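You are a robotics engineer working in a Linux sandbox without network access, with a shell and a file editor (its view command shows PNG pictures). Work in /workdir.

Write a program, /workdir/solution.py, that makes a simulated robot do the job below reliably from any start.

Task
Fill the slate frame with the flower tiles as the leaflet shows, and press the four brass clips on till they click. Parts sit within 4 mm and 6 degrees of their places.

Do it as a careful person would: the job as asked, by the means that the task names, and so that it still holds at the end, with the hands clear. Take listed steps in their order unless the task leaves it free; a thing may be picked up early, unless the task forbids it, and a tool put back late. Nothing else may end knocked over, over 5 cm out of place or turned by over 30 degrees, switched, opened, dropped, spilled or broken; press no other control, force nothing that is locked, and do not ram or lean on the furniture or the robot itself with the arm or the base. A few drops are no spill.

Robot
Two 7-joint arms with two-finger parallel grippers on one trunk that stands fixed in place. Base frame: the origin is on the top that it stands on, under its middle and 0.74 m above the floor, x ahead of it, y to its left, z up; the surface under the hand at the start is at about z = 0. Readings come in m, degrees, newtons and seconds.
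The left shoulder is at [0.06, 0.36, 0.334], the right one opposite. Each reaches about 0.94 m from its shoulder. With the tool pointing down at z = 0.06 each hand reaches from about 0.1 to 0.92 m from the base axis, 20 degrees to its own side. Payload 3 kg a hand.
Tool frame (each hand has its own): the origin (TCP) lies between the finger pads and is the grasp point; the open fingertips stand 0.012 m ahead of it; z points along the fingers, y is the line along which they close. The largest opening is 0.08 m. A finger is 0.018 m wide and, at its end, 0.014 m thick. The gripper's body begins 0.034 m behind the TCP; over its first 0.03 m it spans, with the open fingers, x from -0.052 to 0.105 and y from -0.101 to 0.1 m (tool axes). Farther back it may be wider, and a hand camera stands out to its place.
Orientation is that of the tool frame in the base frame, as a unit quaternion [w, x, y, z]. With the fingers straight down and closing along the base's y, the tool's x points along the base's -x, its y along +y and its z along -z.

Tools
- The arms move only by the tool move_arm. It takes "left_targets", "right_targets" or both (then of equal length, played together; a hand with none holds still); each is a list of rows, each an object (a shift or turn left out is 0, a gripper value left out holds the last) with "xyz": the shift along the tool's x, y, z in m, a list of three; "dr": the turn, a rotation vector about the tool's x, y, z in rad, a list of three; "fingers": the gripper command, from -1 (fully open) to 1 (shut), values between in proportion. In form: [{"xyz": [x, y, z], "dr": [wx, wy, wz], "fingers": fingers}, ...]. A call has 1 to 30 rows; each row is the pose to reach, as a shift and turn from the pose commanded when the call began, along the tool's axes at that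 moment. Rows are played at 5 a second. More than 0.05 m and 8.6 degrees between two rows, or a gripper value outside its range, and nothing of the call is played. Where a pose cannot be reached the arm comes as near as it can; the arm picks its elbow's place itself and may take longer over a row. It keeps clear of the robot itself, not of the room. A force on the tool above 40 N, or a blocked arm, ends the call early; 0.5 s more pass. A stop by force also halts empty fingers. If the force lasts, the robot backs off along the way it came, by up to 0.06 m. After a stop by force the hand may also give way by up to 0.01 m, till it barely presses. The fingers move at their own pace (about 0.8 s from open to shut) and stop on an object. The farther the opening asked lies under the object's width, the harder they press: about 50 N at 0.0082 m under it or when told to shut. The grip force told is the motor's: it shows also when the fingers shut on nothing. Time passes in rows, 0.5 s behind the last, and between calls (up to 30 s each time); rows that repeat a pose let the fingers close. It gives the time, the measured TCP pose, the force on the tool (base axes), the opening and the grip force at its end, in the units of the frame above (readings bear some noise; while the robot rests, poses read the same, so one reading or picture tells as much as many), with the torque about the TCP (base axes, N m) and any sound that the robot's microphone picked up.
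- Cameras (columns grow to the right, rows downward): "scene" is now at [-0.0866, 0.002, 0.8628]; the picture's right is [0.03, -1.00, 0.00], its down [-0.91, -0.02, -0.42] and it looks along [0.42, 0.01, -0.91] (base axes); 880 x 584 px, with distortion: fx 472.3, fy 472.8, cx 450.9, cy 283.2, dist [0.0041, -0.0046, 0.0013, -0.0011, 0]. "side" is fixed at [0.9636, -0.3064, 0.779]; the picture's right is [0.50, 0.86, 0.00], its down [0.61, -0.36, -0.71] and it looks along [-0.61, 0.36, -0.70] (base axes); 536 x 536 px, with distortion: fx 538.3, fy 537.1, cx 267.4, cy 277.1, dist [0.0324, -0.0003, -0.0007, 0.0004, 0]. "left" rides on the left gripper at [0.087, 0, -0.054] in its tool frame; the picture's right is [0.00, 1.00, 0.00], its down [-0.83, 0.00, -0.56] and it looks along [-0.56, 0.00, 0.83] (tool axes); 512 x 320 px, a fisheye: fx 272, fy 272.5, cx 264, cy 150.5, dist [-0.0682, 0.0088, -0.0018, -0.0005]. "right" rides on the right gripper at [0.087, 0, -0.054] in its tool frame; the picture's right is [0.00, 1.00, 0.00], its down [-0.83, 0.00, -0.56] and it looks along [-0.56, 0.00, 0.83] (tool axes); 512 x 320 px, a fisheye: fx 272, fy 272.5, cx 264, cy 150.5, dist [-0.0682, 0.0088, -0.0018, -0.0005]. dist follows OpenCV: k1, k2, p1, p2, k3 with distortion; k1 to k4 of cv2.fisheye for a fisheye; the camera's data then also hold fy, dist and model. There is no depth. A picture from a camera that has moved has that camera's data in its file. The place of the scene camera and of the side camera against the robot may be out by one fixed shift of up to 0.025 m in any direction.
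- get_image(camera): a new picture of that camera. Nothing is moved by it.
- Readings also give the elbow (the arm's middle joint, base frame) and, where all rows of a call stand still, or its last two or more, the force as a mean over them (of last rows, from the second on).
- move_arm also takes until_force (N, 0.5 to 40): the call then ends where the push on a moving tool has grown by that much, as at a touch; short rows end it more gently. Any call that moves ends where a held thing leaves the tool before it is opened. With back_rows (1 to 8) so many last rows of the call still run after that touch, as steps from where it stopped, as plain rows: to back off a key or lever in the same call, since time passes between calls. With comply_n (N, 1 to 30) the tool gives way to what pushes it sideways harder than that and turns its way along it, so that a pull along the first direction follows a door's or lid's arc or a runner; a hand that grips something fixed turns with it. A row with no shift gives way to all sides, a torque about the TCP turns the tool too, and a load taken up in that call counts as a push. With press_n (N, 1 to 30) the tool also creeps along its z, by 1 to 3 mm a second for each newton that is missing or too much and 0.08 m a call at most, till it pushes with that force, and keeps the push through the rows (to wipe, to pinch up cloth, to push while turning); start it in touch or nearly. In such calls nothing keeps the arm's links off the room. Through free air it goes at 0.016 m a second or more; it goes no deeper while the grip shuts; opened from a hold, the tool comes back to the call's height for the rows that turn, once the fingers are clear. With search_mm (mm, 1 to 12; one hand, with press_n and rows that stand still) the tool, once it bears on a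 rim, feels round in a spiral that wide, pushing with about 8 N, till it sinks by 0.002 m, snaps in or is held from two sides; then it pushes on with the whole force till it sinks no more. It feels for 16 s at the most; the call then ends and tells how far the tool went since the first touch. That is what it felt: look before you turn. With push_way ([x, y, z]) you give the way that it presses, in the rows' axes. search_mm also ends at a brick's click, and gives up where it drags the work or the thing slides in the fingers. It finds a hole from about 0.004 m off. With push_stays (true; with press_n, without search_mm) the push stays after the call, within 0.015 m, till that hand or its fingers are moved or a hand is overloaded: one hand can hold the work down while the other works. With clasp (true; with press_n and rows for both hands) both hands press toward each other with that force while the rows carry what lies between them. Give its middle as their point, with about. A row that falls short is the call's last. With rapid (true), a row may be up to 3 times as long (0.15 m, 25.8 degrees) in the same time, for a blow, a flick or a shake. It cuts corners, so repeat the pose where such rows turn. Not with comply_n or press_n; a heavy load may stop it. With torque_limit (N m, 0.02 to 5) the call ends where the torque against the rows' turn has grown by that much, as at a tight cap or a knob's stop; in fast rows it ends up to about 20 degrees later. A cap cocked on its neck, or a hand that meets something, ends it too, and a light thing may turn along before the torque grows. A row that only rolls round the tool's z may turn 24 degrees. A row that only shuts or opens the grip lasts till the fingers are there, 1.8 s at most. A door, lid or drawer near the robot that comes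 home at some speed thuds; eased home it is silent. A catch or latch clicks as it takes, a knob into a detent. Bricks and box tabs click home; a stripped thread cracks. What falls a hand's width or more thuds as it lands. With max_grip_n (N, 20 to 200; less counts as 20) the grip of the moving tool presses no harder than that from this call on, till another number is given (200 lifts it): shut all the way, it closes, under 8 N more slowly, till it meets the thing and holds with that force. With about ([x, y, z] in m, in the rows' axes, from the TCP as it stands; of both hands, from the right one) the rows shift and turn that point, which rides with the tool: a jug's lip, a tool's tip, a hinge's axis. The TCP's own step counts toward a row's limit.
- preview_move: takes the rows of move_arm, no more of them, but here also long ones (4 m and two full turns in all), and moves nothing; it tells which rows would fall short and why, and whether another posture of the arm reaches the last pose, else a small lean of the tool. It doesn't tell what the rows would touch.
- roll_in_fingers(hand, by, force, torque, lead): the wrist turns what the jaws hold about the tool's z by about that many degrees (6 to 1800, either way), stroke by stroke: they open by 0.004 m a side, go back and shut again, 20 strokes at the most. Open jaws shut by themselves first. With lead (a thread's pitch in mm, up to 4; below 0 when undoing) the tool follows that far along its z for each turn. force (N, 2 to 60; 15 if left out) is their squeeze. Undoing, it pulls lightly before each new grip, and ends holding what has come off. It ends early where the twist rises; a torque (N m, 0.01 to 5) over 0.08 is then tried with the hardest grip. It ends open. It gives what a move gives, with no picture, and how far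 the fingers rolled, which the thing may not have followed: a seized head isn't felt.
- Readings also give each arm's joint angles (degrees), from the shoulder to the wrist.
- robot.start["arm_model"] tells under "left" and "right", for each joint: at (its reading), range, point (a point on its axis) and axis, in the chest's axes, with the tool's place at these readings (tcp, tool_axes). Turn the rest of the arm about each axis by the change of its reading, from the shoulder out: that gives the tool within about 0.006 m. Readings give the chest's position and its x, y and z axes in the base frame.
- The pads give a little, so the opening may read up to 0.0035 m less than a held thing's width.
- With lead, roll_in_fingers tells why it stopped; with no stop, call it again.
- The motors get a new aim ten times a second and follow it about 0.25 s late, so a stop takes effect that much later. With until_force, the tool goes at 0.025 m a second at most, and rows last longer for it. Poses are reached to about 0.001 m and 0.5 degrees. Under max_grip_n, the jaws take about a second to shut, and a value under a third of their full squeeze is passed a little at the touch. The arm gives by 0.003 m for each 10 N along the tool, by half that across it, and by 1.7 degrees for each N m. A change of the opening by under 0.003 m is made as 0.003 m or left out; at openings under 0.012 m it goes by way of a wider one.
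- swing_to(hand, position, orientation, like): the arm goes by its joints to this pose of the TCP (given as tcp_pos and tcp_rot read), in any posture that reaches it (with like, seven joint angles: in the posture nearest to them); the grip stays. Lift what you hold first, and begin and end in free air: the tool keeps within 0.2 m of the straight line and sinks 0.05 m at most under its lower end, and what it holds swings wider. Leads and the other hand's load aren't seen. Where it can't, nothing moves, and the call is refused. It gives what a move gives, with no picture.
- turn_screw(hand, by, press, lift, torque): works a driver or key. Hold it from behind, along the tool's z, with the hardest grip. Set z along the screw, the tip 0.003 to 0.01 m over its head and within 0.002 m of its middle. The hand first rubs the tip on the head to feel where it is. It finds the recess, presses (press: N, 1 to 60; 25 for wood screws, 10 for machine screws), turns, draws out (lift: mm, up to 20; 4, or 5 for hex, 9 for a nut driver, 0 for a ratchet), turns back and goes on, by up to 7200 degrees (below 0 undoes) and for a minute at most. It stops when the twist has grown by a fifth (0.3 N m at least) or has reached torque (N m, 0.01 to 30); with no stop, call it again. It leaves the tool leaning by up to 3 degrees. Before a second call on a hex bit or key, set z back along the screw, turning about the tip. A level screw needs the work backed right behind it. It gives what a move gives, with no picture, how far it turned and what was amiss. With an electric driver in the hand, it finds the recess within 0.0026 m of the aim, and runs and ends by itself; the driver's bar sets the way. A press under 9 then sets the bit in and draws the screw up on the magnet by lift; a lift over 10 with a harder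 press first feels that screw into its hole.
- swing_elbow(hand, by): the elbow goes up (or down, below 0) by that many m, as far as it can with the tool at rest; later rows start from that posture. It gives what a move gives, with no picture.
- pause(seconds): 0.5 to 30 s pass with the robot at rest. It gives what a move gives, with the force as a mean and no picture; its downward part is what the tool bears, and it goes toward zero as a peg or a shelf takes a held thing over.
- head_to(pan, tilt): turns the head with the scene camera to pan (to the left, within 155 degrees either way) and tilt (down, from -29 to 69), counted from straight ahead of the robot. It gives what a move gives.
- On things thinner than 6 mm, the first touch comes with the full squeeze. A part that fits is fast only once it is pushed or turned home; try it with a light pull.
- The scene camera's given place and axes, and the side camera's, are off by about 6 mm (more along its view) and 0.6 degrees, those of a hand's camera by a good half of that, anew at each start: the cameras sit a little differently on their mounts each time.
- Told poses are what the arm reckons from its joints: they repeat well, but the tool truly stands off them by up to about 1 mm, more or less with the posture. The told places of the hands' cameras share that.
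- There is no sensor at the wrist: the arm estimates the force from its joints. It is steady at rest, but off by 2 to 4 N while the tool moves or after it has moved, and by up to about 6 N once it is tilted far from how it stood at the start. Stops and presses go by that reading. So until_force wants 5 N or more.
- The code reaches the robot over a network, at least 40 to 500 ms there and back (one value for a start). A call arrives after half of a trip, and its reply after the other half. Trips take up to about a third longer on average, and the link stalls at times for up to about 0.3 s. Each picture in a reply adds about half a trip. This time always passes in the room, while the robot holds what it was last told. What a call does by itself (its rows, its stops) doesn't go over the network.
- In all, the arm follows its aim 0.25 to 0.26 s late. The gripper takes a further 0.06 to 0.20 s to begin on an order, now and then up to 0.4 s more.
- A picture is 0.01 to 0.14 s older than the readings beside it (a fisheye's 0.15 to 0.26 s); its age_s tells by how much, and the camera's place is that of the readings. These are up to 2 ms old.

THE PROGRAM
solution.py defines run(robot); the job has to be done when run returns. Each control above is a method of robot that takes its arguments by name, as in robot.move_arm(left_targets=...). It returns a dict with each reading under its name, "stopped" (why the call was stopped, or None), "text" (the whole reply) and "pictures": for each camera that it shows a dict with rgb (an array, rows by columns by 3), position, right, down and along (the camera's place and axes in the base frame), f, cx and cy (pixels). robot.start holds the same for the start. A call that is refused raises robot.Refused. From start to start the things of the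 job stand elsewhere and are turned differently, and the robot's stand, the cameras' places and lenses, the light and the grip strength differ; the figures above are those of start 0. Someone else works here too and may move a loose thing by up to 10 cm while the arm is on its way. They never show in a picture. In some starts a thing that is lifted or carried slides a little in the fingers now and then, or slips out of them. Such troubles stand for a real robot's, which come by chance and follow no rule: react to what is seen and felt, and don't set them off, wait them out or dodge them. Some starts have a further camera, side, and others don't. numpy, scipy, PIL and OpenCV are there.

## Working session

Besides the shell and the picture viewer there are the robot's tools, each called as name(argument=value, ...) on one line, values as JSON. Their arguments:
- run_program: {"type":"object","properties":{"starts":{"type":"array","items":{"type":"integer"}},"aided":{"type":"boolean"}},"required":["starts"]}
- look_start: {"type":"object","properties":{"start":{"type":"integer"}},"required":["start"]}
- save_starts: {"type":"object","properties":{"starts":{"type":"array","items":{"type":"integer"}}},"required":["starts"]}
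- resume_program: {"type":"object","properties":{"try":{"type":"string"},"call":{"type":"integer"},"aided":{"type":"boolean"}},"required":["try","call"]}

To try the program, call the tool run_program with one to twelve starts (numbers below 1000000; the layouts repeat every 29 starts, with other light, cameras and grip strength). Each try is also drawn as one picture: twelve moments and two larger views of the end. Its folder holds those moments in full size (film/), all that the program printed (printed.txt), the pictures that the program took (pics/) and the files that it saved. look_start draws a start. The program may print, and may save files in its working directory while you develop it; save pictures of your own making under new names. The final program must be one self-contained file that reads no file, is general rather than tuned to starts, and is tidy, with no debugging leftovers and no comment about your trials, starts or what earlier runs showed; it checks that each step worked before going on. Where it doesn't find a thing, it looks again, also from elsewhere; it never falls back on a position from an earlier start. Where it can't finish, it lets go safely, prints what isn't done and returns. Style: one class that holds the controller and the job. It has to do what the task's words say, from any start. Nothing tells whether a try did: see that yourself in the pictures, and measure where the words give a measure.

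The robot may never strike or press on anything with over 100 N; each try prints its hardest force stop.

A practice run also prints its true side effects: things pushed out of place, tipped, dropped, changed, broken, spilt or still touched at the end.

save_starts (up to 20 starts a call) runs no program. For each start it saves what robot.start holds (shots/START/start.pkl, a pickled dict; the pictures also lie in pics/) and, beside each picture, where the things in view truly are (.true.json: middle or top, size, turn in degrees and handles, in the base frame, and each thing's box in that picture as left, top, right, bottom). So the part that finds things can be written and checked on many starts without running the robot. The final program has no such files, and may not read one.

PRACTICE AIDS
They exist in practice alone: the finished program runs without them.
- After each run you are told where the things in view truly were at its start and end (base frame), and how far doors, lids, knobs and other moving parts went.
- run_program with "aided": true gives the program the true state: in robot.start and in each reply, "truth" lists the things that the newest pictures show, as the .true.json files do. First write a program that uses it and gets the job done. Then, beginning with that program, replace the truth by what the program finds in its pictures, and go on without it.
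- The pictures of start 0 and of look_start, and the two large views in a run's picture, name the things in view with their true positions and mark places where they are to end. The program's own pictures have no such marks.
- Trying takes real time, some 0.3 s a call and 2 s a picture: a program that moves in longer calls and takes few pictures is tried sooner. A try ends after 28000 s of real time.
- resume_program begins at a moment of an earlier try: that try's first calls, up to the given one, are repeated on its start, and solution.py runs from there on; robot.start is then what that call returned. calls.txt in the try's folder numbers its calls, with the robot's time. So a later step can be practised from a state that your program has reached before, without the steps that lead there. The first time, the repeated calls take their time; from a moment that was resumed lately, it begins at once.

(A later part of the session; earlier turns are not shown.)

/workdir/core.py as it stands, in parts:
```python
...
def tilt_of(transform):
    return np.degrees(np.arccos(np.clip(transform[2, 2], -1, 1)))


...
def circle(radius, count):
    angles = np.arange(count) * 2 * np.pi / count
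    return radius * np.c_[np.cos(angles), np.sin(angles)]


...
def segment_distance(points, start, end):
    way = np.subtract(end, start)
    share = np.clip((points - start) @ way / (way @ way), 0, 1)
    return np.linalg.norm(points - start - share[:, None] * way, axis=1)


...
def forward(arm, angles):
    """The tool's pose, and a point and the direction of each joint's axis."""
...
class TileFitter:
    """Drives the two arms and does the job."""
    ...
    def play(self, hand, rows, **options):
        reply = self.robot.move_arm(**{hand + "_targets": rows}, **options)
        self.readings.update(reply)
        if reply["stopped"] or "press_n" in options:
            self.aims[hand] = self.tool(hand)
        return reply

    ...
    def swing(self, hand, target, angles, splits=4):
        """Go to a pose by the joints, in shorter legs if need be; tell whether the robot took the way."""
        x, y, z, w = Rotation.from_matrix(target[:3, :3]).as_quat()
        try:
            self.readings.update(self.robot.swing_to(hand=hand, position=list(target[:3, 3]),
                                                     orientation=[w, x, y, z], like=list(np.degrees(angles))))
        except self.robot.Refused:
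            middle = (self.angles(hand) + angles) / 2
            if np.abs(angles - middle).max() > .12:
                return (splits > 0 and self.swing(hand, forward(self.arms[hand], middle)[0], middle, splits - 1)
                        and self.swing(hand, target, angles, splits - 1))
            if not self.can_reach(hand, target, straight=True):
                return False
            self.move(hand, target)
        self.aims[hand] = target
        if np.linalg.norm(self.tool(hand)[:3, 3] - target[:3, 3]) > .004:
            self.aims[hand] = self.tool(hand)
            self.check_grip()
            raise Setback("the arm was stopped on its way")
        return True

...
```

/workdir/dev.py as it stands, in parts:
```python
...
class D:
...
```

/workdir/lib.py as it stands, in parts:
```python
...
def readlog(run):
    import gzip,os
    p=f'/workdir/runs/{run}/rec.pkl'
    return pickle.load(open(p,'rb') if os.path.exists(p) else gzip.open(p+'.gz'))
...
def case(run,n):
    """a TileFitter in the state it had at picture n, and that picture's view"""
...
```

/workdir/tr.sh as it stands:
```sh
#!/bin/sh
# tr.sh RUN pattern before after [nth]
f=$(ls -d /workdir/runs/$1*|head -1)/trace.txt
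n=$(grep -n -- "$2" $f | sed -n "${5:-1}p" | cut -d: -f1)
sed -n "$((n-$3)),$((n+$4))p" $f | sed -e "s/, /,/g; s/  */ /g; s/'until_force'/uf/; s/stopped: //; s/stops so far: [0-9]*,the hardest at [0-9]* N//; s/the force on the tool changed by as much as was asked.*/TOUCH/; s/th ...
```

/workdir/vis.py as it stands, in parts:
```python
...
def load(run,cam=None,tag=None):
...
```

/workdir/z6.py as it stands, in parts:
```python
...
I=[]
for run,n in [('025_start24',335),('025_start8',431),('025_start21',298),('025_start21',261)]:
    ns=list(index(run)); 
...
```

```bash
cd /workdir && cat > s1.py <<'E'
from lib import *
L=readlog('026_start8'); D={l['n']:l for l in L}
f,v=case('026_start8',200)
a=np.array(D[205]['st']['right_joint angles']); like=np.array(D[206]['args']['like']); s=np.array(D[206]['st']['right_joint angles'])
print(a,'\n',like,'\n',s,'\n',(s-a)/(like-a)); print(D[206]['args']['position'],D[206]['out']['text'][-700:])
for t in np.linspace(0,1,11):
    q=np.radians(a+(like-a)*t); T=forward(f.arms['right'],q)[0]; print(round(t,1),(T[:3,3]*1e3).round(),round(180-tilt_of(T)))
E
python3 s1.py
```

```text
[-126.6  -18.2   -3.4  149.7   -1.6   48.5    1.4] 
 [ 90.42  10.96 -16.38 148.37 -39.23  18.45 -56.78] 
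 [ -1.9  32.2  42.  141.8  -3.5  75.4  -9.6] 
 [ 0.57  1.73 -3.5   5.93  0.05 -0.9   0.19]
[np.float64(0.1822741446549378), np.float64(0.0708059397238214), np.float64(0.09653866376132939)] 4, 149.7, -1.3, 48.3, 0.8]
left_elbow: [0.0679, 0.3411, 0.6602]
right_tcp_pos: [0.1996, -0.1517, 0.0704]
right_tcp_rot: [-0.521, -0.431, 0.737, 0.018]
right_contact_force: [-2.0, 2.0, 0.3]
right_torque: [-0.19, -0.13, 0.25]
right_grip_width: 0.044
right_grasp_force: 0.0
right_joint angles: [-1.9, 32.2, 42.0, 141.8, -3.5, 75.4, -9.6]
right_elbow: [0.2819, -0.3121, 0.569]
chest position: [0.0, 0.0001, 0.3339]
chest axes: [[1.0, 0.0002, 0.0], [-0.0002, 1.0, 0.0], [0.0, 0.0, 1.0]]
head pan, tilt: [-10.2, 64.6]
stops so far: 1, the hardest at 40 N
stopped (right hand): the force on the tool passed its limit at 40 N (the readings are from after the stop); the commanded pose is now the measured one
0.0 [-204. -674.  260.] 0
0.1 [ -85. -752.  245.] 3
0.2 [  58. -785.  229.] 5
0.3 [ 206. -766.  213.] 7
0.4 [ 341. -695.  197.] 9
0.5 [ 445. -578.  181.] 11
0.6 [ 501. -430.  164.] 12
0.7 [ 500. -270.  148.] 14
0.8 [ 440. -119.  131.] 15
0.9 [329.   0. 114.] 16
1.0 [182.  71.  97.] 16
```

```bash
cd /workdir && cat > s2.py <<'E'
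from lib import *
import os
rows=[]
for run in ('026_start8','026_start21','026_start24','025_start24'):
    L=readlog(run); st=L[0]['out']; f=TileFitter(type('R',(),dict(start=st)))
    prev=dict(st); tprev=0
    for i,l in enumerate(L[1:],1):
        if l['call']=='swing_to':
            h=l['args']['hand']; a=np.array(prev[h+'_joint angles']); like=np.array(l['args']['like']); e=np.array(l['st'][h+'_joint angles'])
            P=np.array([forward(f.arms[h],np.radians(a+(like-a)*t))[0][:3,3] for t in np.linspace(0,1,15)])
            dev=segment_distance(P,P[0],P[-1]+1e-6).max(); sink=min(P[0,2],P[-1,2])-P[:,2].min()
            direct=L[i-1]['call'] in('swing_to','move_arm') and L[i-1]['n']==l['n']-1
            rows.append((len(rows),l['n'],np.abs(like-a).max(),np.abs(like-a)[:4].max(),dev,sink,l['out']['time_s']-prev['time_s'],np.abs(e-like).max(),direct,bool(l['out']['stopped'])))
        if 'st' in l: prev=l['st']
    del L
pickle.dump(rows,open('swings.pkl','wb'))
R=np.array(rows,float); R=R[(R[:,8]>0)&(R[:,9]==0)]
import matplotlib; matplotlib.use('Agg'); import matplotlib.pyplot as P
fig,ax=P.subplots(1,2,figsize=(12,5)); c=ax[0].scatter(R[:,2],R[:,6],c=R[:,4],s=10,cmap='jet'); P.colorbar(c); ax[1].scatter(R[:,4],R[:,7],s=8); P.savefig('v/a.png',dpi=80)
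E
python3 s2.py 2>&1 | tail -3
```

```text
    import matplotlib; matplotlib.use('Agg'); import matplotlib.pyplot as P
    ^^^^^^^^^^^^^^^^^
ModuleNotFoundError: No module named 'matplotlib'
```

```bash
cd /workdir && cat > s3.py <<'E'
import pickle,numpy as np,cv2
R=np.array(pickle.load(open('swings.pkl','rb')),float); R=R[(R[:,8]>0)&(R[:,9]==0)]
im=np.full((600,1300,3),255,'u1')
for r in R:
    c=(255,0,0) if r[4]<.1 else (0,160,0) if r[4]<.2 else (0,160,255) if r[4]<.3 else (0,0,255)
    cv2.circle(im,(int(20+r[2]*2.4),int(580-r[6]*50)),3,c,-1)
    cv2.circle(im,(int(760+r[4]*700),int(580-min(r[7],110)*5)),3,c,-1)
for t in range(0,12,2): cv2.putText(im,str(t),(0,580-t*50),0,.4,0)
for t in range(0,300,50): cv2.putText(im,str(t),(int(20+t*2.4),598),0,.4,0)
for t in range(0,8): cv2.putText(im,str(t/10),(760+t*70,598),0,.4,0)
cv2.imwrite('v/a.png',im); print(len(R))
E
python3 s3.py
```

```text
603
```

View /workdir/v/a.png

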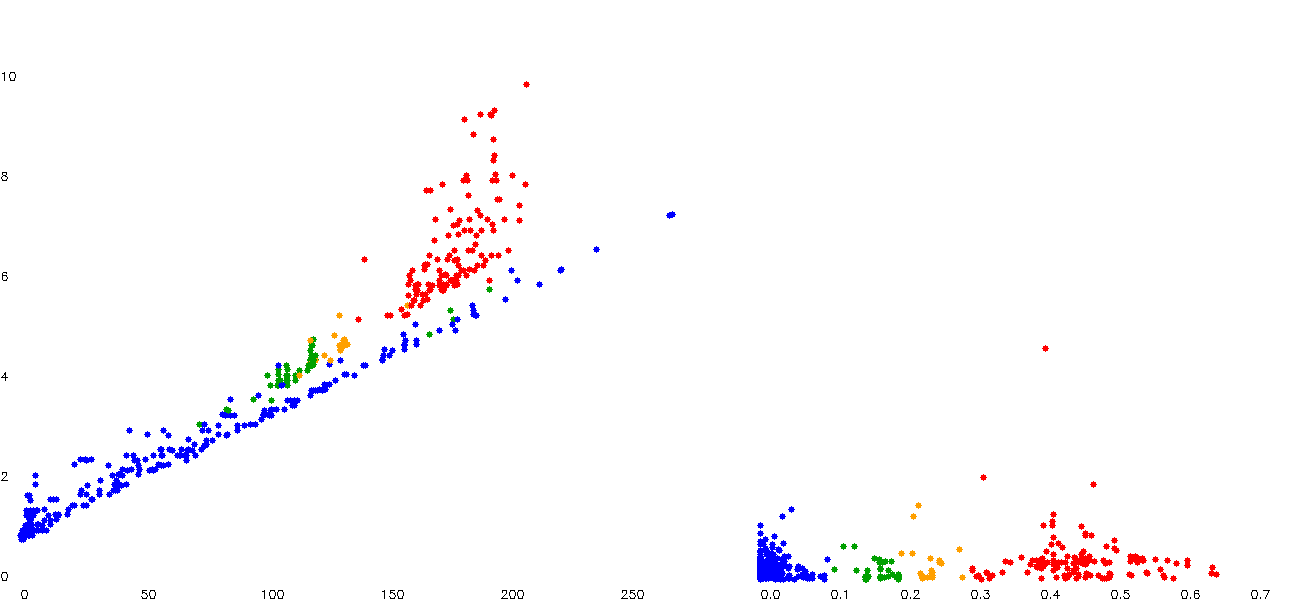

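```bash
cd /workdir
W=150 ./tr.sh 026_start24 "green: the grasp missed" 12 75 | grep -v "^pic\|# plan\|# take diag"
```

```text
plan green ('right',60,58) False
206 402.2 move_ r [0.2398,0.0015,0.1168] F [-1.1,-0.3,0.6] w 0.0444 0.2 
207 403.3 swing r [0.2398,0.0011,0.1418] F [-1.0,-2.5,-0.3] w 0.0444 0.0 
208 406.4 swing r [0.2293,-0.4078,0.0762] F [-0.6,0.0,0.1] w 0.0444 0.1 
# find_again 0.2s green lastsup 1.00 ERR [ 3.9 -1. 2.7] dyaw 0.2 tilt 11/10
210 408.8 move_ r [0.2071,-0.3967,0.0579] F [-1.3,-1.8,-1.5] w 0.0444 0.0 {uf: 12} 
# find_again 0.0s green lastsup 1.00 ERR [ 3.8 -0.6 2.1] dyaw 0.1 tilt 10/10
212 411.1 move_ r [0.1845,-0.3895,0.0361] F [-1.2,-2.2,0.1] w 0.0444 0.0 {uf: 12} 
213 412.8 move_ r [0.184,-0.3896,0.0367] F [-1.8,-1.4,4.6] w 0.0207 42.0 
PRINT green: the grasp missed
214 414.7 move_ r [0.1841,-0.3896,0.0368] F [-1.4,-1.5,0.3] w 0.0309 0.2 
215 415.9 move_ r [0.2059,-0.3958,0.0557] F [-1.8,-0.9,-0.1] w 0.0309 0.2 
216 417.8 move_ r [0.2277,-0.4018,0.096] F [0.0,0.5,-0.6] w 0.0309 0.1 
plan green ('right',90,61) False
218 421.5 move_ r [0.2276,-0.4018,0.0961] F [-0.7,0.9,-0.7] w 0.0438 0.0 
219 423.0 swing r [0.2325,-0.3708,0.0757] F [-1.2,-2.5,1.1] w 0.0438 0.0 
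# find_again 0.2s green lastsup 1.00 ERR [4.8 1.8 3.4] dyaw 0.6 tilt 12/12
221 425.4 move_ r [0.2047,-0.3804,0.0583] F [-0.8,-1.4,0.4] w 0.0438 0.0 {uf: 12} 
# find_again 0.0s green lastsup 1.00 ERR [4.3 1.6 2.5] dyaw 0.4 tilt 12/12
223 427.6 move_ r [0.1894,-0.3869,0.0428] F [0.3,-1.1,0.2] w 0.0438 0.1 {uf: 12} right hand out of reach,approached as far as the arm can: row 6 (row 
PRINT green: the fingers didn't get to it
224 428.8 move_ r [0.1895,-0.3869,0.0428] F [0.4,-1.0,0.1] w 0.0438 0.0 
225 430.1 move_ r [0.2106,-0.3783,0.0633] F [-0.6,-1.5,-1.3] w 0.0438 0.1 
226 431.9 move_ r [0.2313,-0.3693,0.1033] F [-1.7,-1.3,-0.6] w 0.0438 0.1 
plan green ('right',30,55) False
228 435.3 move_ r [0.2313,-0.3694,0.1032] F [-1.7,-1.2,-0.3] w 0.0438 0.1 
229 437.4 swing r [0.2155,-0.4302,0.0779] F [-0.9,-1.3,0.4] w 0.0438 0.1 
# find_again 0.1s green lastsup 1.00 ERR [4.2 0.6 3.2] dyaw 0.5 tilt 13/12
231 439.8 move_ r [0.1978,-0.4136,0.0574] F [-0.1,-0.3,-0.2] w 0.0438 0.0 {uf: 12} 
# find_again 0.0s green lastsup 0.99 ERR [4.1 0.8 2. ] dyaw 0.6 tilt 12/12
233 442.1 move_ r [0.1835,-0.3977,0.0386] F [-0.1,-0.8,1.4] w 0.0438 0.2 {uf: 12} right hand out of reach,approached as far as the arm can: row 7 (row
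PRINT green: the fingers didn't get to it
234 443.4 move_ r [0.1836,-0.3978,0.0386] F [-0.1,-0.8,1.4] w 0.0438 0.0 
235 444.6 move_ r [0.2,-0.4154,0.0578] F [-0.9,-1.3,0.6] w 0.0438 0.1 
236 446.5 move_ r [0.2165,-0.4313,0.0995] F [-0.5,-0.5,-0.6] w 0.0438 0.1 
plan green ('right',30,55) False
238 450.1 move_ r [0.2164,-0.4314,0.0994] F [-0.6,-0.5,-0.5] w 0.0438 0.0 
239 451.1 swing r [0.2163,-0.4312,0.0766] F [-1.1,-0.5,1.1] w 0.0438 0.0 
# find_again 0.2s green lastsup 1.00 ERR [4.3 0. 3.4] dyaw 0.5 tilt 13/12
241 453.5 move_ r [0.1979,-0.4145,0.0573] F [-0.2,-0.5,0.3] w 0.0438 0.0 {uf: 12} 
# find_again 0.0s green lastsup 1.00 ERR [3.8 0.9 1.2] dyaw 0.5 tilt 13/12
243 455.6 move_ r [0.1846,-0.4002,0.0396] F [-1.1,-0.2,0.0] w 0.0438 0.1 {uf: 12} right hand out of reach,approached as far as the arm can: row 6 (row
PRINT green: the fingers didn't get to it
244 456.9 move_ r [0.1847,-0.4003,0.0397] F [-1.0,-0.2,0.0] w 0.0438 0.1 
245 458.4 move_ r [0.1995,-0.4166,0.0593] F [-1.6,-0.4,0.0] w 0.0438 0.1 
246 460.4 move_ r [0.216,-0.4331,0.1016] F [-1.0,-1.4,0.4] w 0.0438 0.1 
plan green ('right',60,61) False
248 463.9 move_ r [0.216,-0.4331,0.1015] F [-0.9,-1.4,0.5] w 0.0438 0.1 
249 465.4 swing r [0.2312,-0.4037,0.0763] F [-1.1,-0.8,-0.2] w 0.0438 0.2 
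# find_again 0.2s green lastsup 1.00 ERR [4.5 0.8 3. ] dyaw 0.2 tilt 14/12
251 467.9 move_ r [0.2059,-0.3986,0.0568] F [-1.8,-0.3,-1.3] w 0.0438 0.1 {uf: 12} 
# find_again 0.0s green lastsup 0.99 ERR [4.4 1. 2.5] dyaw 0.3 tilt 13/12
253 470.2 move_ r [0.1821,-0.3928,0.0357] F [-1.4,-1.4,0.8] w 0.0438 0.1 {uf: 12} 
254 471.8 move_ r [0.1823,-0.3929,0.0361] F [-1.8,-1.6,3.4] w 0.0204 42.1 
PRINT green: the grasp missed
255 473.3 move_ r [0.1823,-0.3929,0.036] F [-2.4,-1.8,0.3] w 0.0306 0.1 
256 474.5 move_ r [0.2043,-0.3975,0.0553] F [-2.5,-0.8,-0.2] w 0.0306 0.0 
257 476.4 move_ r [0.2274,-0.4029,0.0963] F [-0.6,-0.2,-0.9] w 0.0306 0.0 
plan green ('right',60,61) False
261 480.6 move_ r [0.2273,-0.4029,0.0961] F [-0.5,-0.3,-0.7] w 0.0444 0.0 
262 481.6 swing r [0.2307,-0.4039,0.078] F [-0.6,-0.7,0.0] w 0.0444 0.0 
# find_again 0.2s green lastsup 1.00 ERR [3.3 0.9 3.2] dyaw 0.2 tilt 12/11
264 484.0 move_ r [0.2047,-0.3983,0.0567] F [0.6,-1.4,1.2] w 0.0444 0.0 {uf: 12} 
# find_again 0.0s green lastsup 1.00 ERR [3.4 0.9 3. ] dyaw 0.2 tilt 12/11
266 486.4 move_ r [0.1806,-0.3955,0.036] F [-1.7,-0.3,-0.5] w 0.0444 0.0 {uf: 12} 
267 488.0 move_ r [0.1809,-0.3955,0.0364] F [0.0,-0.9,3.5] w 0.0204 42.1 
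```

```bash
cd /workdir && W=150 ./tr.sh 026_start24 "green: the grasp missed" 0 32 3 | grep -v "^pic\|# plan\|# take diag"; grep -h "^# take" runs/02[2-6]_start*/trace.txt | grep -v diag | wc -l; python3 - <<'E'
import glob,re,collections
W=collections.defaultdict(list)
for fn in glob.glob('/workdir/runs/02[0-6]_start*/trace.txt'):
    L=open(fn).read().split('\n')
    for i,l in enumerate(L):
        m=re.match(r'# take \S+ (\w+) .*sup',l)
        if m:
            w=re.search(r' w (\S+)',L[i-1])
            if w: W[m[1]].append(round(float(w[1])*1e3,1))
for k,v in W.items(): print(k,sorted(v)[:6],sorted(v)[-4:])
E
```

```text
PRINT green: the grasp missed
268 489.5 move_ r [0.1809,-0.3955,0.0364] F [-1.0,-1.1,0.3] w 0.0303 0.1 
269 490.7 move_ r [0.2033,-0.3967,0.0558] F [-1.5,-0.3,1.2] w 0.0303 0.0 
270 492.6 move_ r [0.2265,-0.3988,0.0961] F [-1.3,-1.4,0.3] w 0.0303 0.0 
plan green ('right',30,58) False
275 496.7 move_ r [0.2264,-0.3989,0.0959] F [-1.4,-1.5,0.3] w 0.0444 0.1 
276 498.1 swing r [0.2197,-0.4301,0.0773] F [-1.7,-1.6,0.6] w 0.0444 0.0 
# find_again 0.2s green lastsup 1.00 ERR [3.5 0.2 3.3] dyaw -0.1 tilt 11/11
278 500.6 move_ r [0.2016,-0.4153,0.0566] F [-0.3,-1.3,0.6] w 0.0444 0.0 {uf: 12} 
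# find_again 0.0s green lastsup 0.99 ERR [3.3 0.9 2.4] dyaw -0.3 tilt 11/11
280 502.9 move_ r [0.1788,-0.4026,0.0353] F [-0.3,-1.5,1.0] w 0.0444 0.0 {uf: 12} 
281 504.5 move_ r [0.1789,-0.4027,0.0354] F [-1.0,-1.4,0.3] w 0.0213 42.0 
283 507.4 move_ r [0.1999,-0.414,0.1053] F [0.0,-1.0,-0.3] w 0.0213 42.4 
# take 0.3s green sup 1.00 held [-19.32 0.91 18.66] head 29.9 tilt 58.3 ERR [3.1 2.2 3. ] dyaw 0.9 tilt 11/13
# free_spot 0.2s 
285 508.9 swing r [0.2,-0.4139,0.1305] F [-0.9,-1.8,-1.1] w 0.0213 41.9 
286 512.5 swing r [0.4433,0.1025,0.1283] F [-0.8,-2.7,-1.0] w 0.0201 41.9 
287 513.4 swing r [0.4435,0.1026,0.1038] F [-0.4,-0.9,0.2] w 0.0201 42.0 
288 515.9 move_ r [0.4437,0.0776,0.0643] F [-0.9,-2.5,-2.2] w 0.0201 42.0 {uf: 9} 
289 517.9 move_ r [0.4433,0.0787,0.0483] F [-0.1,-1.7,-1.0] w 0.0201 42.3 {uf: 9} stopped in row 7 (right hand): TOUCH
290 519.3 move_ r [0.4433,0.0787,0.0483] F [0.0,-2.0,-0.9] w 0.036 0.1 
291 521.4 move_ r [0.4432,0.129,0.0884] F [-0.8,-1.4,0.2] w 0.036 0.2 
292 523.0 move_ r [0.4434,0.1287,0.0884] F [-0.8,-1.4,0.2] w 0.0 31.9 
293 527.3 swing r [0.2818,-0.0765,0.1181] F [-1.9,-0.5,0.3] w 0.0 32.0 
294 533.2 swing r [-0.2038,-0.6738,0.2602] F [-1.4,-1.1,-1.2] w 0.0 32.2 
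plan green ('left',135,0) True
296 535.2 move_ l [-0.2032,0.6745,0.2597] F [-1.4,-0.6,0.5] w 0.0444 0.0 
297 541.3 swing l [0.4432,0.073,0.1009] F [-1.1,-0.7,0.0] w 0.0444 0.0 
168
teal [22.3, 22.3, 22.5, 22.5, 22.6, 22.6] [22.6, 22.6, 25.4, 25.4]
red [27.0, 27.2, 27.2, 27.3, 27.3, 27.3] [27.3, 27.3, 27.4, 27.4]
purple [21.6, 21.7, 21.7, 22.3, 22.5, 22.6] [23.0, 23.0, 23.9, 25.2]
orange [26.0, 26.2, 26.4, 26.4, 26.4, 26.4] [26.7, 26.7, 26.8, 27.0]
yellow [27.3, 27.3, 27.3, 27.3, 27.9, 27.9] [27.9, 27.9, 27.9, 27.9]
green [21.3, 21.5, 21.7, 21.7, 22.5, 22.6] [23.9, 24.1, 24.2, 24.2]
pink [27.0, 27.0, 27.0, 27.0, 27.0, 27.0] [27.6, 27.6, 27.9, 27.9]
blue [23.4, 24.8, 24.8, 24.8, 24.8, 24.8] [25.1, 25.1, 25.3, 25.4]
clip [15.5, 15.6, 15.6, 15.6, 15.8, 15.8] [16.0, 16.0, 16.0, 16.0]
```

```bash
cd /workdir && python3 - <<'E'
import glob,re
for fn in sorted(glob.glob('/workdir/runs/02[0-6]_start*/trace.txt')):
    L=open(fn).read().split('\n'); i=0
    while i<len(L):
        if L[i].startswith('gap clip'):
            out=[]; j=i-1; z0=None
            while j<len(L) and (L[j].startswith('gap') or re.match(r'\d+ \S+ move_',L[j])) and len(out)<12:
                l=L[j]
                if l.startswith('gap'): out.append('gap%.1f'%(1e3*float(l.split()[-1])))
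                else:
                    m=re.search(r'\[(.*?)\] F \[(.*?)\] w (\S+)',l); z=float(m[1].split(',')[2])*1e3; F=float(m[2].split(',')[2]); z0=z0 or z
                    if float(m[3])>.02: break
                    out.append('%.1f/%.0fN%s%s'%(z-z0,F,'*' if 'snap' in l else '','p' if 'press_n' in l else ''))
                j+=1
            print(fn[14:25],' '.join(out)); i=j
        i+=1
E
```

```text
020_start2/ 0.0/2N gap4.1 0.0/6N -0.1/11N -0.2/16N -0.2/20N -0.3/26N -0.4/29N -1.2/34N*
020_start2/ 0.0/-0N gap5.2 0.2/4N 0.2/10N 0.0/15N -5.2/9N*
020_start2/ 0.0/0N gap7.4 -6.4/1Np gap1.0 -6.6/7N -6.7/12N -6.8/18N -6.9/23N -6.9/26N -7.7/30N*
020_start2/ 0.0/1N gap5.6 -3.9/0Np gap1.7 -4.1/5N -4.2/10N -4.2/14N -4.3/20N -4.4/24N -5.2/28N*
022_start0/ 0.0/1N gap2.1 -0.2/6N -0.3/10N -0.3/16N -0.4/21N -0.5/26N -1.6/29N*
022_start0/ 0.0/1N gap2.4 -0.4/5N -0.5/11N -0.4/16N -1.6/20N*
022_start0/ 0.0/1N gap1.3 -0.2/6N -0.3/12N -0.5/17N -0.3/20N -1.3/26N*
022_start0/ 0.0/1N gap1.7 -0.2/4N -0.4/9N -0.5/12N -1.5/15N*
022_start1/ 0.0/-2N gap0.7 -0.2/-0N -0.3/4N -0.4/9N -0.5/13N -1.5/16N*
022_start1/ 0.0/-0N gap0.9 -0.1/3N -0.2/7N -0.4/12N -1.4/15N*
022_start1/ 0.0/-2N gap0.2 -0.2/3N -0.3/7N -0.3/12N -1.2/15N*
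022_start1/ 0.0/-2N gap5.9 -5.7/-2Np gap0.2 -5.8/3N -5.8/8N -5.9/14N -6.3/19N -6.4/21N -7.3/25N*
025_start21 0.0/1N gap8.9 -1.3/14Np gap7.6 -6.9/2Np gap1.9 -7.6/4N -7.7/9N -7.8/13N -7.8/18N -8.0/22N -8.8/24N*
025_start21 0.0/-1N gap0.7 -0.3/4N -0.5/8N -0.5/14N -0.6/16N -1.6/21N*
025_start24 0.0/2N gap0.7 -0.1/7N -0.2/12N -0.3/17N -0.7/22N -1.6/24N*
025_start24 0.0/2N gap0.8 -0.1/6N -0.1/11N -0.2/16N -0.2/21N -0.3/26N -0.5/28N -1.6/29N*
025_start24 0.0/5N gap0.7 0.0/8N -0.1/13N -0.2/19N -1.4/23N*
025_start24 0.0/4N gap0.6 -0.1/8N -0.2/13N -0.2/18N -0.3/23N -0.4/28N -1.5/30N*
026_start21 0.0/-1N gap6.3 -0.2/14Np gap6.1 -5.6/-1Np gap0.7 -5.7/3N -5.8/8N -5.9/14N -6.0/18N -6.1/23N -7.1/26N*
026_start21 0.0/0N gap0.3 -0.1/8N -1.1/10N*
026_start21 0.0/-0N gap7.4 -0.1/14Np gap7.3 -6.1/0Np gap1.3 -6.1/3N -6.3/7N -6.5/12N -6.6/16N -7.6/18N*
026_start21 0.0/0N gap0.5 -0.2/4N -1.3/8N*
026_start24 0.0/3N gap0.6 -0.1/7N -0.2/12N -0.3/17N -1.4/20N*
026_start24 0.0/3N gap0.8 0.0/7N -0.1/12N -0.2/16N -0.2/21N -0.3/26N -0.4/28N -1.3/30N*
026_start24 0.0/2N gap6.1 -6.5/10N*p gap-0.4 -6.5/15N -6.6/21N -6.6/28N -6.6/33N -6.6/14N
026_start24 0.0/8N gap14.8 -1.3/14Np gap13.5 0.8/3Np gap15.6
026_start24 0.0/2N gap15.6 -0.9/13Np gap14.7 -0.9/10Np gap14.7
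026_start24 0.0/2N gap0.9 -0.1/7N -0.2/12N -0.3/17N -0.5/22N -0.5/25N -1.4/31N*
026_start8/ 0.0/1N gap1.1 -0.1/5N -0.1/8N 0.0/11N -0.1/15N -0.2/19N -0.3/21N -1.5/24N*
026_start8/ 0.0/1N gap0.9 -0.1/5N -0.2/9N -0.3/14N -0.3/18N -0.4/22N -1.5/23N*
026_start8/ 0.0/4N gap1.0 -0.4/4N -0.4/8N -0.5/13N -0.7/17N -0.9/22N -0.9/24N -1.1/29N -2.0/33N*
026_start8/ 0.0/1N gap0.2 -0.1/8N -0.3/19N -0.4/21N -1.2/24N*
```

```bash
cd /workdir && grep -n "^check\|^seat" runs/026_start*/trace.txt | sed 's/runs.026_//; s/trace.txt//' | awk '{ if ($3<0.85 || $0 ~ /check/) print }' | cut -c1-90 | column -c 200 | head -60
```

```text
bash: column: command not found
```

```bash
cd /workdir && for s in 8 21 24; do echo == $s; grep "^check\|^seat" runs/026_start$s/trace.txt | sed 's/clip /clip/' | awk '{ if ($3<0.85) print }' | sed 's/  */ /g' | cut -c1-70 | paste - - ; done; W=150 ./tr.sh 026_start24 "pink: it isn't in its" 10 24
```

```text
== 8
seat orange 0.58 [ 0. -1.7 -0. 0. -0. -0.4]	seat orange 0.73 [-2.5 -3. 0. 0. -0. 2.3]
seat orange 0.74 [-0.9 -1.2 0. 0. -0. 2.7]	seat green 0.6 [-0.2 -0.3 0. 0. 0. -0.4]
seat pink 0.64 [ 1.5 0.4 0. 0. 0. -1.1]	seat blue 0.62 [-2.2 2. 0. -0. 0. -1.3]
check teal 0.41 [ 1.8 0.5 -1. 0.9 0. 0.5]	check orange 0.43 [-1.1 1.2 3.9 0.1 -1.4 0.2]
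check clip3 0.79 [-0. -0.7 0.2 1.9 0.1 -0. ]	
== 21
seat yellow 0.82 [ 0.2 -0.7 0. 0. 0. -0.2]	check clip3 0.82 [ 0.3 -0.1 0.4 1.8 -0.2 0. ]
== 24
check red 0.74 [-0.6 -0.8 -1.2 0. -0.3 -0.4]	check clip4 0.52 [ 0.6 -2.5 1.2 -0.8 -0.2 -0. ]
check red 0.57 [ 2. 1.2 -1.5 1.1 -1.3 -0.1]	check clip1 0.83 [-0. -0.2 1.1 -1.2 0.8 0. ]
check red 1.0 [-0.4 -0.9 0.7 1.1 -0.3 -0.2]
check purple 0.98 [-0.9 -1.2 1.1 0.3 -1.2 0.2]
check orange 0.98 [-1.5 -0.9 0.6 0.3 0.1 0.1]
check yellow 0.93 [-1.1 -0.8 0.8 -1. 0. 0.1]
check green 0.93 [-0.7 -1. 0.8 -0.8 0. 0.2]
check pink 0.91 [-3.2 -1. 0.4 -0.5 1. 0. ]
check blue 1.0 [-2. -0.9 0.5 -1.8 0.5 0. ]
check clip 1 0.9 [-0.1 0.1 1.4 -1.2 0.2 0. ]
check clip 2 0.88 [-0.8 -0.3 1.3 -1. 1.4 0. ]
check clip 4 0.95 [-0.2 0.3 0.7 1. -1. 0. ]
PRINT pink: it isn't in its place
1186 2426.1 move_ l [0.3,0.0466,0.1624] F [-0.3,0.0,0.5] w 0.0 24.0 
1187 2431.3 swing l [0.3698,0.3901,0.2999] F [0.3,-1.7,0.8] w 0.0 24.1 
pic 1188
1189 2433.5 swing l [0.3704,0.1296,0.3002] F [-1.3,-1.2,2.1] w 0.0 24.0 
pic 1190
1191 2439.1 swing l [-0.2041,0.6734,0.2596] F [-0.8,-0.2,2.6] w 0.0 23.7 
1192 2440.3 move_ r [-0.2031,-0.674,0.2597] F [-1.6,-0.7,-0.8] w 0.0 32.2 
1193 2444.7 swing r [0.3705,-0.3902,0.2998] F [-2.8,-1.1,-1.3] w 0.0 32.6 
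pic 1194
1195 2446.8 swing r [0.37,-0.129,0.2998] F [-2.7,-0.7,0.0] w 0.0 32.5 
pic 1196
1197 2454.2 swing r [-0.2037,-0.6741,0.2598] F [-2.4,0.2,-0.3] w 0.0 32.9 
1198 2455.4 move_ l [-0.2038,0.6737,0.2597] F [-1.7,-1.5,1.7] w 0.0 24.0 
1199 2459.4 swing l [0.3302,0.4695,0.2997] F [0.1,-1.2,1.1] w 0.0 23.9 
pic 1200
1201 2461.7 swing l [0.3294,0.2096,0.3007] F [-0.8,0.5,2.5] w 0.0 24.3 
pic 1202
1203 2467.1 swing l [-0.2038,0.6735,0.2605] F [-0.1,-0.7,2.7] w 0.0 24.2 
1204 2468.3 move_ r [-0.2034,-0.6744,0.2598] F [-1.9,-0.5,-1.9] w 0.0 32.5 
1205 2473.1 swing r [0.3299,-0.31,0.3] F [-2.8,-1.3,-0.2] w 0.0 32.6 
pic 1206
1207 2475.2 swing r [0.3299,-0.0496,0.3] F [-3.0,0.1,0.3] w 0.0 32.4 
pic 1208
1209 2487.0 swing r [-0.2039,-0.6742,0.2595] F [-1.8,-0.6,-0.6] w 0.0 32.4 
```

```bash
cd /workdir && W=130 ./tr.sh 026_start8 "teal: it isn't in its" 0 420 | grep  "^plan\|PRINT\|# find\|# take\|^# [a-z]* \[\|^gap\|^seat\|TOUCH\|LIMIT" | grep -v "diag\|# clip" | head -90
```

```text
PRINT teal: it isn't in its place
PRINT purple: it isn't in its place
PRINT orange: it isn't in its place
PRINT blue: it isn't in its place
# teal [ 289. -177. 28.] ERR [0.4 2.1 0.9] dyaw 102.7 tilt 9/1
# purple [ 188. -159. 28.] ERR [-0.3 -1.9 2. ] dyaw -0.3 tilt 0/1
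# orange [ 247. -182. 36.] ERR [1.3 1. 1.7] dyaw -0.8 tilt 8/1
# yellow [308. 3. 14.] ERR [1.1 2.4 2.5] dyaw -0.6 tilt 11/0
# blue [ 261. -128. 34.] ERR [ 3.2 -0.7 4.3] dyaw -0.2 tilt 9/9
PRINT teal: no hand has room to take it
# teal [ 299. -180. 28.] ERR [10.3 -1.1 1. ] dyaw -148.2 tilt 0/1
# purple [ 188. -160. 32.] ERR [-0.1 -3.5 5.8] dyaw -1.2 tilt 8/1
# orange [ 245. -182. 36.] ERR [0.1 1.4 1.5] dyaw 0.4 tilt 0/1
# yellow [307. 3. 12.] ERR [0.3 2.1 0.9] dyaw -0.1 tilt 7/0
# blue [ 260. -129. 34.] ERR [ 2.5 -1.3 3.6] dyaw 0.2 tilt 11/9
plan teal ('left',255,0) False
# find_again 0.1s teal lastsup 0.51 ERR [13.1 -3.7 1. ] dyaw -150.3 tilt 0/1
# find_again 0.2s teal lastsup 0.51 ERR [19.7 -6.4 1. ] dyaw -150.1 tilt 0/1
PRINT teal: the grasp missed
plan teal ('left',90,0) False
# find_again 0.2s teal lastsup 0.79 ERR [1. 2.7 1. ] dyaw 102.3 tilt 0/1
PRINT teal: it lies otherwise than was thought
plan teal ('left',180,24) False
# find_again 0.2s teal lastsup 1.00 ERR [3. 1.3 8.6] dyaw 102.9 tilt 16/1
PRINT teal: it lies otherwise than was thought
plan teal ('right',0,44) False
# find_again 0.2s teal lastsup 0.76 ERR [2. 2. 8.8] dyaw 105.6 tilt 26/1
# find_again 0.0s teal lastsup 0.82 ERR [1.5 2.1 7. ] dyaw 106.3 tilt 26/1
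# take 0.4s teal sup 0.20 held [-15.69 -0.04 22.93] head -0.1 tilt 43.8 ERR [-1. -2.3 7.8] dyaw 103.4 tilt 26/1
964 1979.5 move_ r [0.4294,0.003,0.058] F [-2.0,2.2,0.8] w 0.0223 45.0 {uf: 9}  | stopped in row 4 (right hand): TOUCH
plan teal ('left',345,0) True
# find_again 0.2s teal lastsup 1.00 ERR [0.2 1.1 0. ] dyaw 0.5 tilt 0/0
PRINT teal: it lies otherwise than was thought
plan teal ('left',345,0) True
# find_again 0.2s teal lastsup 0.88 ERR [ 0.2 -1.6 0. ] dyaw -0.1 tilt 0/0
# find_again 0.1s teal lastsup 0.88 ERR [ 0.4 -2.1 -0. ] dyaw -0.1 tilt 0/0
# take 0.3s teal sup 0.90 held [ 1.77 0.85 23.9 ] head -15.2 tilt 0.3 ERR [ 0. -0.3 0.2] dyaw 0.0 tilt 0/0
990 2023.5 move_ l [0.2921,-0.1937,0.0595] F [-1.9,-0.5,1.8] w 0.0257 45.3 {uf: 9}  | stopped in row 6 (left hand): TOUCH
gap teal [ 0.4 -0.6 7.1] 0.007105084974454463
gap teal [ 0.9 -1.2 6.8] 0.006811663209469947
gap teal [ 0.9 -1.4 -1.1] -0.001088212952664383
seat teal 1.0 [-0.3 -0.6 -0. 0. 0. 0.2]
plan purple ('left',330,12) False
# find_again 0.2s purple lastsup 0.91 ERR [-0.1 -2.7 2. ] dyaw 0.2 tilt 0/1
# find_again 0.1s purple lastsup 0.88 ERR [ 0.2 -2.3 2. ] dyaw 0.2 tilt 0/1
1003 2058.7 move_ l [0.1874,-0.1575,0.0619] F [-0.1,0.8,0.3] w 0.0443 0.0 {uf: 12}  | stopped in row 7 (left hand): TOUCH
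PRINT purple: the fingers didn't get to it
plan purple ('left',210,0) False
# find_again 0.2s purple lastsup 1.00 ERR [ 0.8 -0.7 2. ] dyaw -0.2 tilt 0/1
# find_again 0.1s purple lastsup 0.99 ERR [ 1. -0.7 2. ] dyaw -0.3 tilt 0/1
# take 0.4s purple sup 1.00 held [-0.45 -0.71 24.3 ] head -150.3 tilt 0.1 ERR [ 1.5 -1.9 2.5] dyaw -0.1 tilt 0/1
1021 2089.2 move_ l [0.4262,0.0008,0.0387] F [-2.0,0.5,1.1] w 0.0217 45.0 {uf: 9}  | stopped in row 8 (left hand): TOUCH
plan purple ('left',225,0) True
# find_again 0.2s purple lastsup 1.00 ERR [0.6 0.3 0. ] dyaw -1.1 tilt 0/0
# find_again 0.1s purple lastsup 0.94 ERR [ 1.1 -0.3 -0. ] dyaw -1.2 tilt 0/0
# take 0.3s purple sup 1.00 held [ 0.73 1.64 23.9 ] head -135.8 tilt 0.3 ERR [0.7 0.9 0.1] dyaw -0.4 tilt 0/0
1041 2116.2 move_ l [0.1887,-0.1607,0.0579] F [-2.4,0.8,1.0] w 0.0217 44.8 {uf: 9}  | stopped in row 5 (left hand): TOUCH
gap purple [-0.2 -0.4 7.6] 0.007573103300355093
gap purple [-0.4 -1.9 6. ] 0.0059749598779081994
gap purple [-2.7 -1.7 -0.7] -0.0006662456034091623
seat purple 1.0 [-0.4 -0.2 0. -0. 0. 0.5]
plan orange ('left',225,0) False
# find_again 0.2s orange lastsup 1.00 ERR [1.5 1. 4.9] dyaw 0.7 tilt 13/14
PRINT orange: it lies otherwise than was thought
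plan orange ('left',315,0) False
# find_again 0.2s orange lastsup 0.99 ERR [3.6 0.8 2.1] dyaw -0.7 tilt 13/14
# find_again 0.0s orange lastsup 0.95 ERR [2.8 0.4 0.4] dyaw -0.4 tilt 12/14
# take 0.3s orange sup 0.94 held [ 0.86 1.42 23.91] head -45.0 tilt 0.1 ERR [ 2.3 2.5 -0.4] dyaw -1.2 tilt 12/12
1067 2157.9 move_ l [0.4259,0.0005,0.0362] F [-2.6,0.9,1.6] w 0.0264 45.1 {uf: 9}  | stopped in row 8 (left hand): TOUCH
plan orange ('left',300,0) True
# find_again 0.2s orange lastsup 0.91 ERR [ 0.6 -0.4 0.5] dyaw -0.4 tilt 0/0
# find_again 0.1s orange lastsup 0.84 ERR [0.3 0.3 0.5] dyaw -0.1 tilt 0/0
# take 0.3s orange sup 0.98 held [-0.6 1.45 24. ] head -59.9 tilt 0.1 ERR [0.7 0.5 0. ] dyaw -0.1 tilt 0/0
1087 2187.8 move_ l [0.2447,-0.1746,0.0503] F [-1.0,2.6,0.3] w 0.0264 44.8 {uf: 9}  | stopped in row 7 (left hand): TOUCH
gap orange [-0.2 -0.4 -1.3] -0.001347251673646476
seat orange 1.0 [-1.2 0.2 0. -0. 0. -0.1]
plan yellow ('left',30,0) False
# find_again 0.2s yellow lastsup 0.95 ERR [0.4 0.6 0.5] dyaw -0.9 tilt 0/0
# find_again 0.1s yellow lastsup 0.89 ERR [-0.4 -0.1 0.5] dyaw -1.5 tilt 0/0
# take 0.3s yellow sup 0.90 held [ 0.37 0.99 23.9 ] head 28.9 tilt 0.0 ERR [ 1.5 -0.3 -0.2] dyaw -0.3 tilt 0/0
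1105 2215.9 move_ l [0.3258,0.001,0.0358] F [-1.2,1.0,1.2] w 0.0273 45.1 {uf: 9}  | stopped in row 8 (left hand): TOUCH
plan yellow ('right',210,0) True
# find_again 0.2s yellow lastsup 0.96 ERR [-0.6 0.2 0.5] dyaw 0.6 tilt 0/0
# find_again 0.1s yellow lastsup 0.90 ERR [-0.6 0.2 0.5] dyaw 0.8 tilt 0/0
# take 0.4s yellow sup 0.92 held [-0.47 0.51 23.9 ] head -149.0 tilt 0.2 ERR [-0.2 -0.1 -0.2] dyaw -0.2 tilt 0/0
1125 2252.9 move_ r [0.3153,-0.1407,0.0574] F [0.5,0.6,0.0] w 0.0273 44.5 {uf: 9}  | stopped in row 6 (right hand): TOUCH
gap yellow [-0.1 -0.1 5.4] 0.00536321606776332
gap yellow [1.1 0.9 3.5] 0.0034662998682664023
gap yellow [ 2.5 -0.8 3.8] 0.0037750504244145264
PRINT yellow: it didn't go in
```

```bash
cd /workdir && awk '/clip 3: it didn.t go in/{f=1} f' runs/026_start24/trace.txt | grep  "^plan\|PRINT\|# take\|^#   \|^gap\|^seat" | grep -v "diag" | sed 's/  */ /g; s/dyaw.*tilt//' | cut -c1-100 | awk '{k=$1$2$3$4$5; if (k!=p1 && k!=p2 && k!=p3) print; p3=p2;p2=p1;p1=k}' | head -100 | paste - - 
```

```text
PRINT clip 3: it didn't go in	plan clip 3 ('left', 345, 0) True
# take 0.3s clip 3 sup 1.00 held [ 0.23 0.71 16.6 ] head -14.8 tilt 0.2 ERR [ 0. 1.6 -0.1]  0/0	gap clip 3 [-0.9 -0.4 15.6] 0.015569141623832473
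gap clip 3 [-1.2 -0.5 14.7] 0.01466928765582061	gap clip 3 [-1.5 -4.2 14.7] 0.01466866952685799
PRINT clip 3: it didn't go in	# clip 3 [511. 8. 12.] ERR [0.4 0.1 0. ]  0/0
# clip 4 MISSING	PRINT clip 4: it wasn't found
# clip 4 [318. 135. 12.] ERR [-13.5 24.9 -24. ]  0/3	PRINT clip 4: no hand has room to take it
# clip 4 MISSING	PRINT clip 4: it wasn't found
# clip 3 [513. 8. 12.] ERR [2.3 0.1 0. ]  0/0	# clip 4 [316. 139. 12.] ERR [-15.1 28.5 -24. ]  0/3
PRINT clip 4: no hand has room to take it	# clip 3 [514. 8. 12.] ERR [ 2.7 0.5 -0. ]  0/0
# clip 4 [625. 692. 12.] ERR [293.6 582.3 -24. ]  0/3	# clip 3 [325. 138. 12.] ERR [ -6.2 28.3 -24. ]  0/3
# clip 4 [514. 7. 12.] ERR [ 2.5 -0.7 0. ]  0/0	plan clip 4 ('left', 45, 0) True
# take 0.4s clip 4 sup 1.00 held [ 0.11 0.62 16.4 ] head 45.0 tilt 0.2 ERR [-0.3 0.9 0.1]  0/0	gap clip 4 [-0.3 -0.6 0.9] 0.000904062396613281
PRINT pink: it isn't in its place	# pink [283. 114. 28.] ERR [-45.1 168.6 -0.5]  0/3
# clip 3 MISSING	plan pink ('left', 210, 0) False
# take 0.5s pink sup 0.31 held [-0.76 0.06 23.8 ] head -150.3 tilt 0.3 ERR [-41.9 168.5 44.6]  0/3	# take 0.3s pink sup 0.34 held [ 0.15 0. 25.01] head -149.8 tilt 0.2 ERR [230.8 62.7 45.9]  3/3
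PRINT pink: it clings to a finger	plan pink ('right', 315, 0) False
plan pink ('left', 0, 0) True	# take 0.5s pink sup 1.00 held [ 1.6 0.33 24.06] head -1.2 tilt 0.3 ERR [225.3 62.6 48.2]  7/3
plan pink ('left', 30, 0) True	# take 0.3s pink sup 0.79 held [ 1.51 0.69 23.7 ] head 32.2 tilt 0.2 ERR [167. 84.7 44.6]  0/3
gap pink [ 1.6 -1.3 28. ] 0.02802228822836967	gap pink [ 1.9 -1.5 27.1] 0.027120275769789474
gap pink [-1.3 -2.1 27.1] 0.027118247615747874	PRINT pink: it didn't go in
plan pink ('left', 30, 0) True	# take 0.3s pink sup 0.69 held [ 1.2 1.26 24.23] head 31.0 tilt 0.3 ERR [223.9 45.6 47.2]  7/3
PRINT pink: it clings to a finger	plan pink ('left', 135, 0) False
# take 0.2s pink sup 0.90 held [-1.5 0.31 26.71] head 134.5 tilt 0.4 ERR [172.2 81.2 49.4]  8/3	plan pink ('left', 180, 0) True
PRINT pink: it isn't where it was	# pink [326. -54. 28.] ERR [-0.2 -1.3 -0.5]  0/3
# clip 3 [224. 54. 12.] ERR [ 3.3 14.7 -19. ]  0/3	plan pink ('right', 30, 0) False
# take 0.4s pink sup 0.88 held [ 1.34 0.23 23.9 ] head 30.4 tilt 0.2 ERR [ 2. -1.1 -0.2]  0/6	plan pink ('left', 30, 0) True
# take 0.5s pink sup 1.00 held [ 0.55 0.5 23.73] head 29.7 tilt 0.2 ERR [-0.8 3.5 1.6]  12/11	PRINT clip 3: no hand has room to take it
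# pink [490. 28. 12.] ERR [-0.6 -1.4 0.5]  0/0	# clip 3 [280. -25. 0.] ERR [ 1.6 31.2 -40. ]  0/27
# pink [490. 29. 12.] ERR [-0.3 -0.7 0.5]  0/0	# clip 3 [275. -78. 0.] ERR [ -3.4 -22.3 -40. ]  0/27
# pink [490. 28. 12.] ERR [-0.2 -1.5 0.5]  0/0	# clip 3 [274. -78. 0.] ERR [ -4.3 -21.8 -40. ]  0/27
# clip 3 [275. -18. 12.] ERR [ -3.1 38. -28. ]  0/27	# pink [490. 29. 12.] ERR [-0.2 -0.7 0.5]  0/0
# clip 3 [274. -77. 0.] ERR [ -3.5 -21.4 -40. ]  0/27	# pink [490. 28. 12.] ERR [-0.1 -1.3 0.5]  0/0
# clip 3 [274. -21. 0.] ERR [ -3.9 34.7 -40. ]  0/27	# pink [490. 29. 12.] ERR [-0.4 -0.4 0.5]  0/0
# clip 3 [315. 137. 12.] ERR [-12.4 25.7 -24. ]  0/3	# clip 3 [276. -16. 12.] ERR [ -2.3 39.9 -28. ]  0/27
# pink [490. 28. 12.] ERR [-0.5 -1.1 0.5]  0/0	# clip 3 [275. -15. 12.] ERR [ -3.2 40.7 -28. ]  0/27
PRINT clip 4: it isn't in its place	plan pink ('left', 30, 0) True
# take 0.3s pink sup 0.95 held [-0.19 0.24 24.1 ] head 30.2 tilt 0.1 ERR [-0.3 -0. -0. ]  0/0	gap pink [ 0.5 -0.4 -1.5] -0.0014544816407698058
seat pink 0.9 [-1.3 -0.3 -0. -0. -0. -0.1]	# clip 3 [277. -50. 28.] ERR [ 1.4 7.4 -12. ]  0/29
# clip 4 [271. -78. 0.] ERR [ -4.7 -20.8 -40. ]  0/29	PRINT clip 3: no hand has room to take it
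# clip 3 [314. 137. 12.] ERR [-13.5 25.7 -24. ]  0/3	# clip 4 [278. -54. 36.] ERR [ 1.8 3.1 -4. ]  0/29
# clip 3 [277. -53. 36.] ERR [ 1. 4.1 -4. ]  0/29	# clip 4 [270. -79. 12.] ERR [ -6.2 -22.4 -28. ]  0/29
plan clip 3 ('left', 0, 0) False	PRINT clip 3: the grasp missed
PRINT clip 3: the arm was stopped on its way	plan clip 3 ('right', 195, 0) False
PRINT clip 3: it lies otherwise than was thought	plan clip 3 ('left', 30, 0) True
PRINT clip 3: the grasp missed	plan clip 3 ('left', 165, 0) False
plan clip 3 ('right', 30, 12) False	plan clip 3 ('left', 195, 12) False
plan clip 3 ('right', 60, 12) False	PRINT clip 4: no hand has room to take it
# clip 3 [191. -83. 12.] ERR [-0.2 -0.5 12. ]  0/180	# clip 4 [622. 691. 12.] ERR [294.5 604.8 -24. ]  0/3
# clip 3 [191. -84. 12.] ERR [-0.4 -0.9 12. ]  0/180	# clip 4 [219. 37. 0.] ERR [ -2.4 23. -32. ]  0/3
# clip 4 [217. 36. 0.] ERR [ -3.7 21.7 -32. ]  0/3	# clip 4 [217. 38. 0.] ERR [ -4.1 23.9 -32. ]  0/3
```

```bash
cd /workdir
for f in runs/02[0-6]_start*/trace.txt; do grep -n "slipped\|left the tool" $f | head -3 | cut -c1-140 | sed "s|^|${f:5:11} |"; done | head -30
```

```text
021_start1/ 270:245 503.4 move_ l [0.3653, 0.0827, 0.0977] F [0.7, -1.8, -1.5] w 0.0 33.4  stopped in row 8 (left hand): the held thing left the tool; t
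021_start1/ 273:PRINT yellow: it slipped out of the fingers
022_start0/ 67:58 92.9 move_ r [0.3871, 0.3378, 0.0874] F [-0.7, 1.2, -0.4] w 0.0 38.4  stopped in row 7 (right hand): the held thing left the tool; the
022_start0/ 68:PRINT teal: it slipped out of the fingers
025_start24 319:226 477.6 swing r [0.2809, -0.0587, 0.1225] F [-2.0, -1.2, 0.1] w 0.0 21.6  stopped (right hand): the held thing left the tool; the comm
025_start24 324:PRINT orange: it slipped out of the fingers
026_start24 663:470 837.0 swing l [0.2719, 0.0042, 0.1397] F [-1.1, -1.8, 1.4] w 0.0 32.5  stops so far: 1, the hardest at 40 N | stopped (left hand): t
026_start24 664:PRINT clip 3: it slipped out of the fingers
026_start24 697:495 879.2 swing r [0.2975, 0.0263, 0.1252] F [-1.8, -0.3, -1.5] w 0.0 32.4  stops so far: 2, the hardest at 41 N | stopped (right hand):
```

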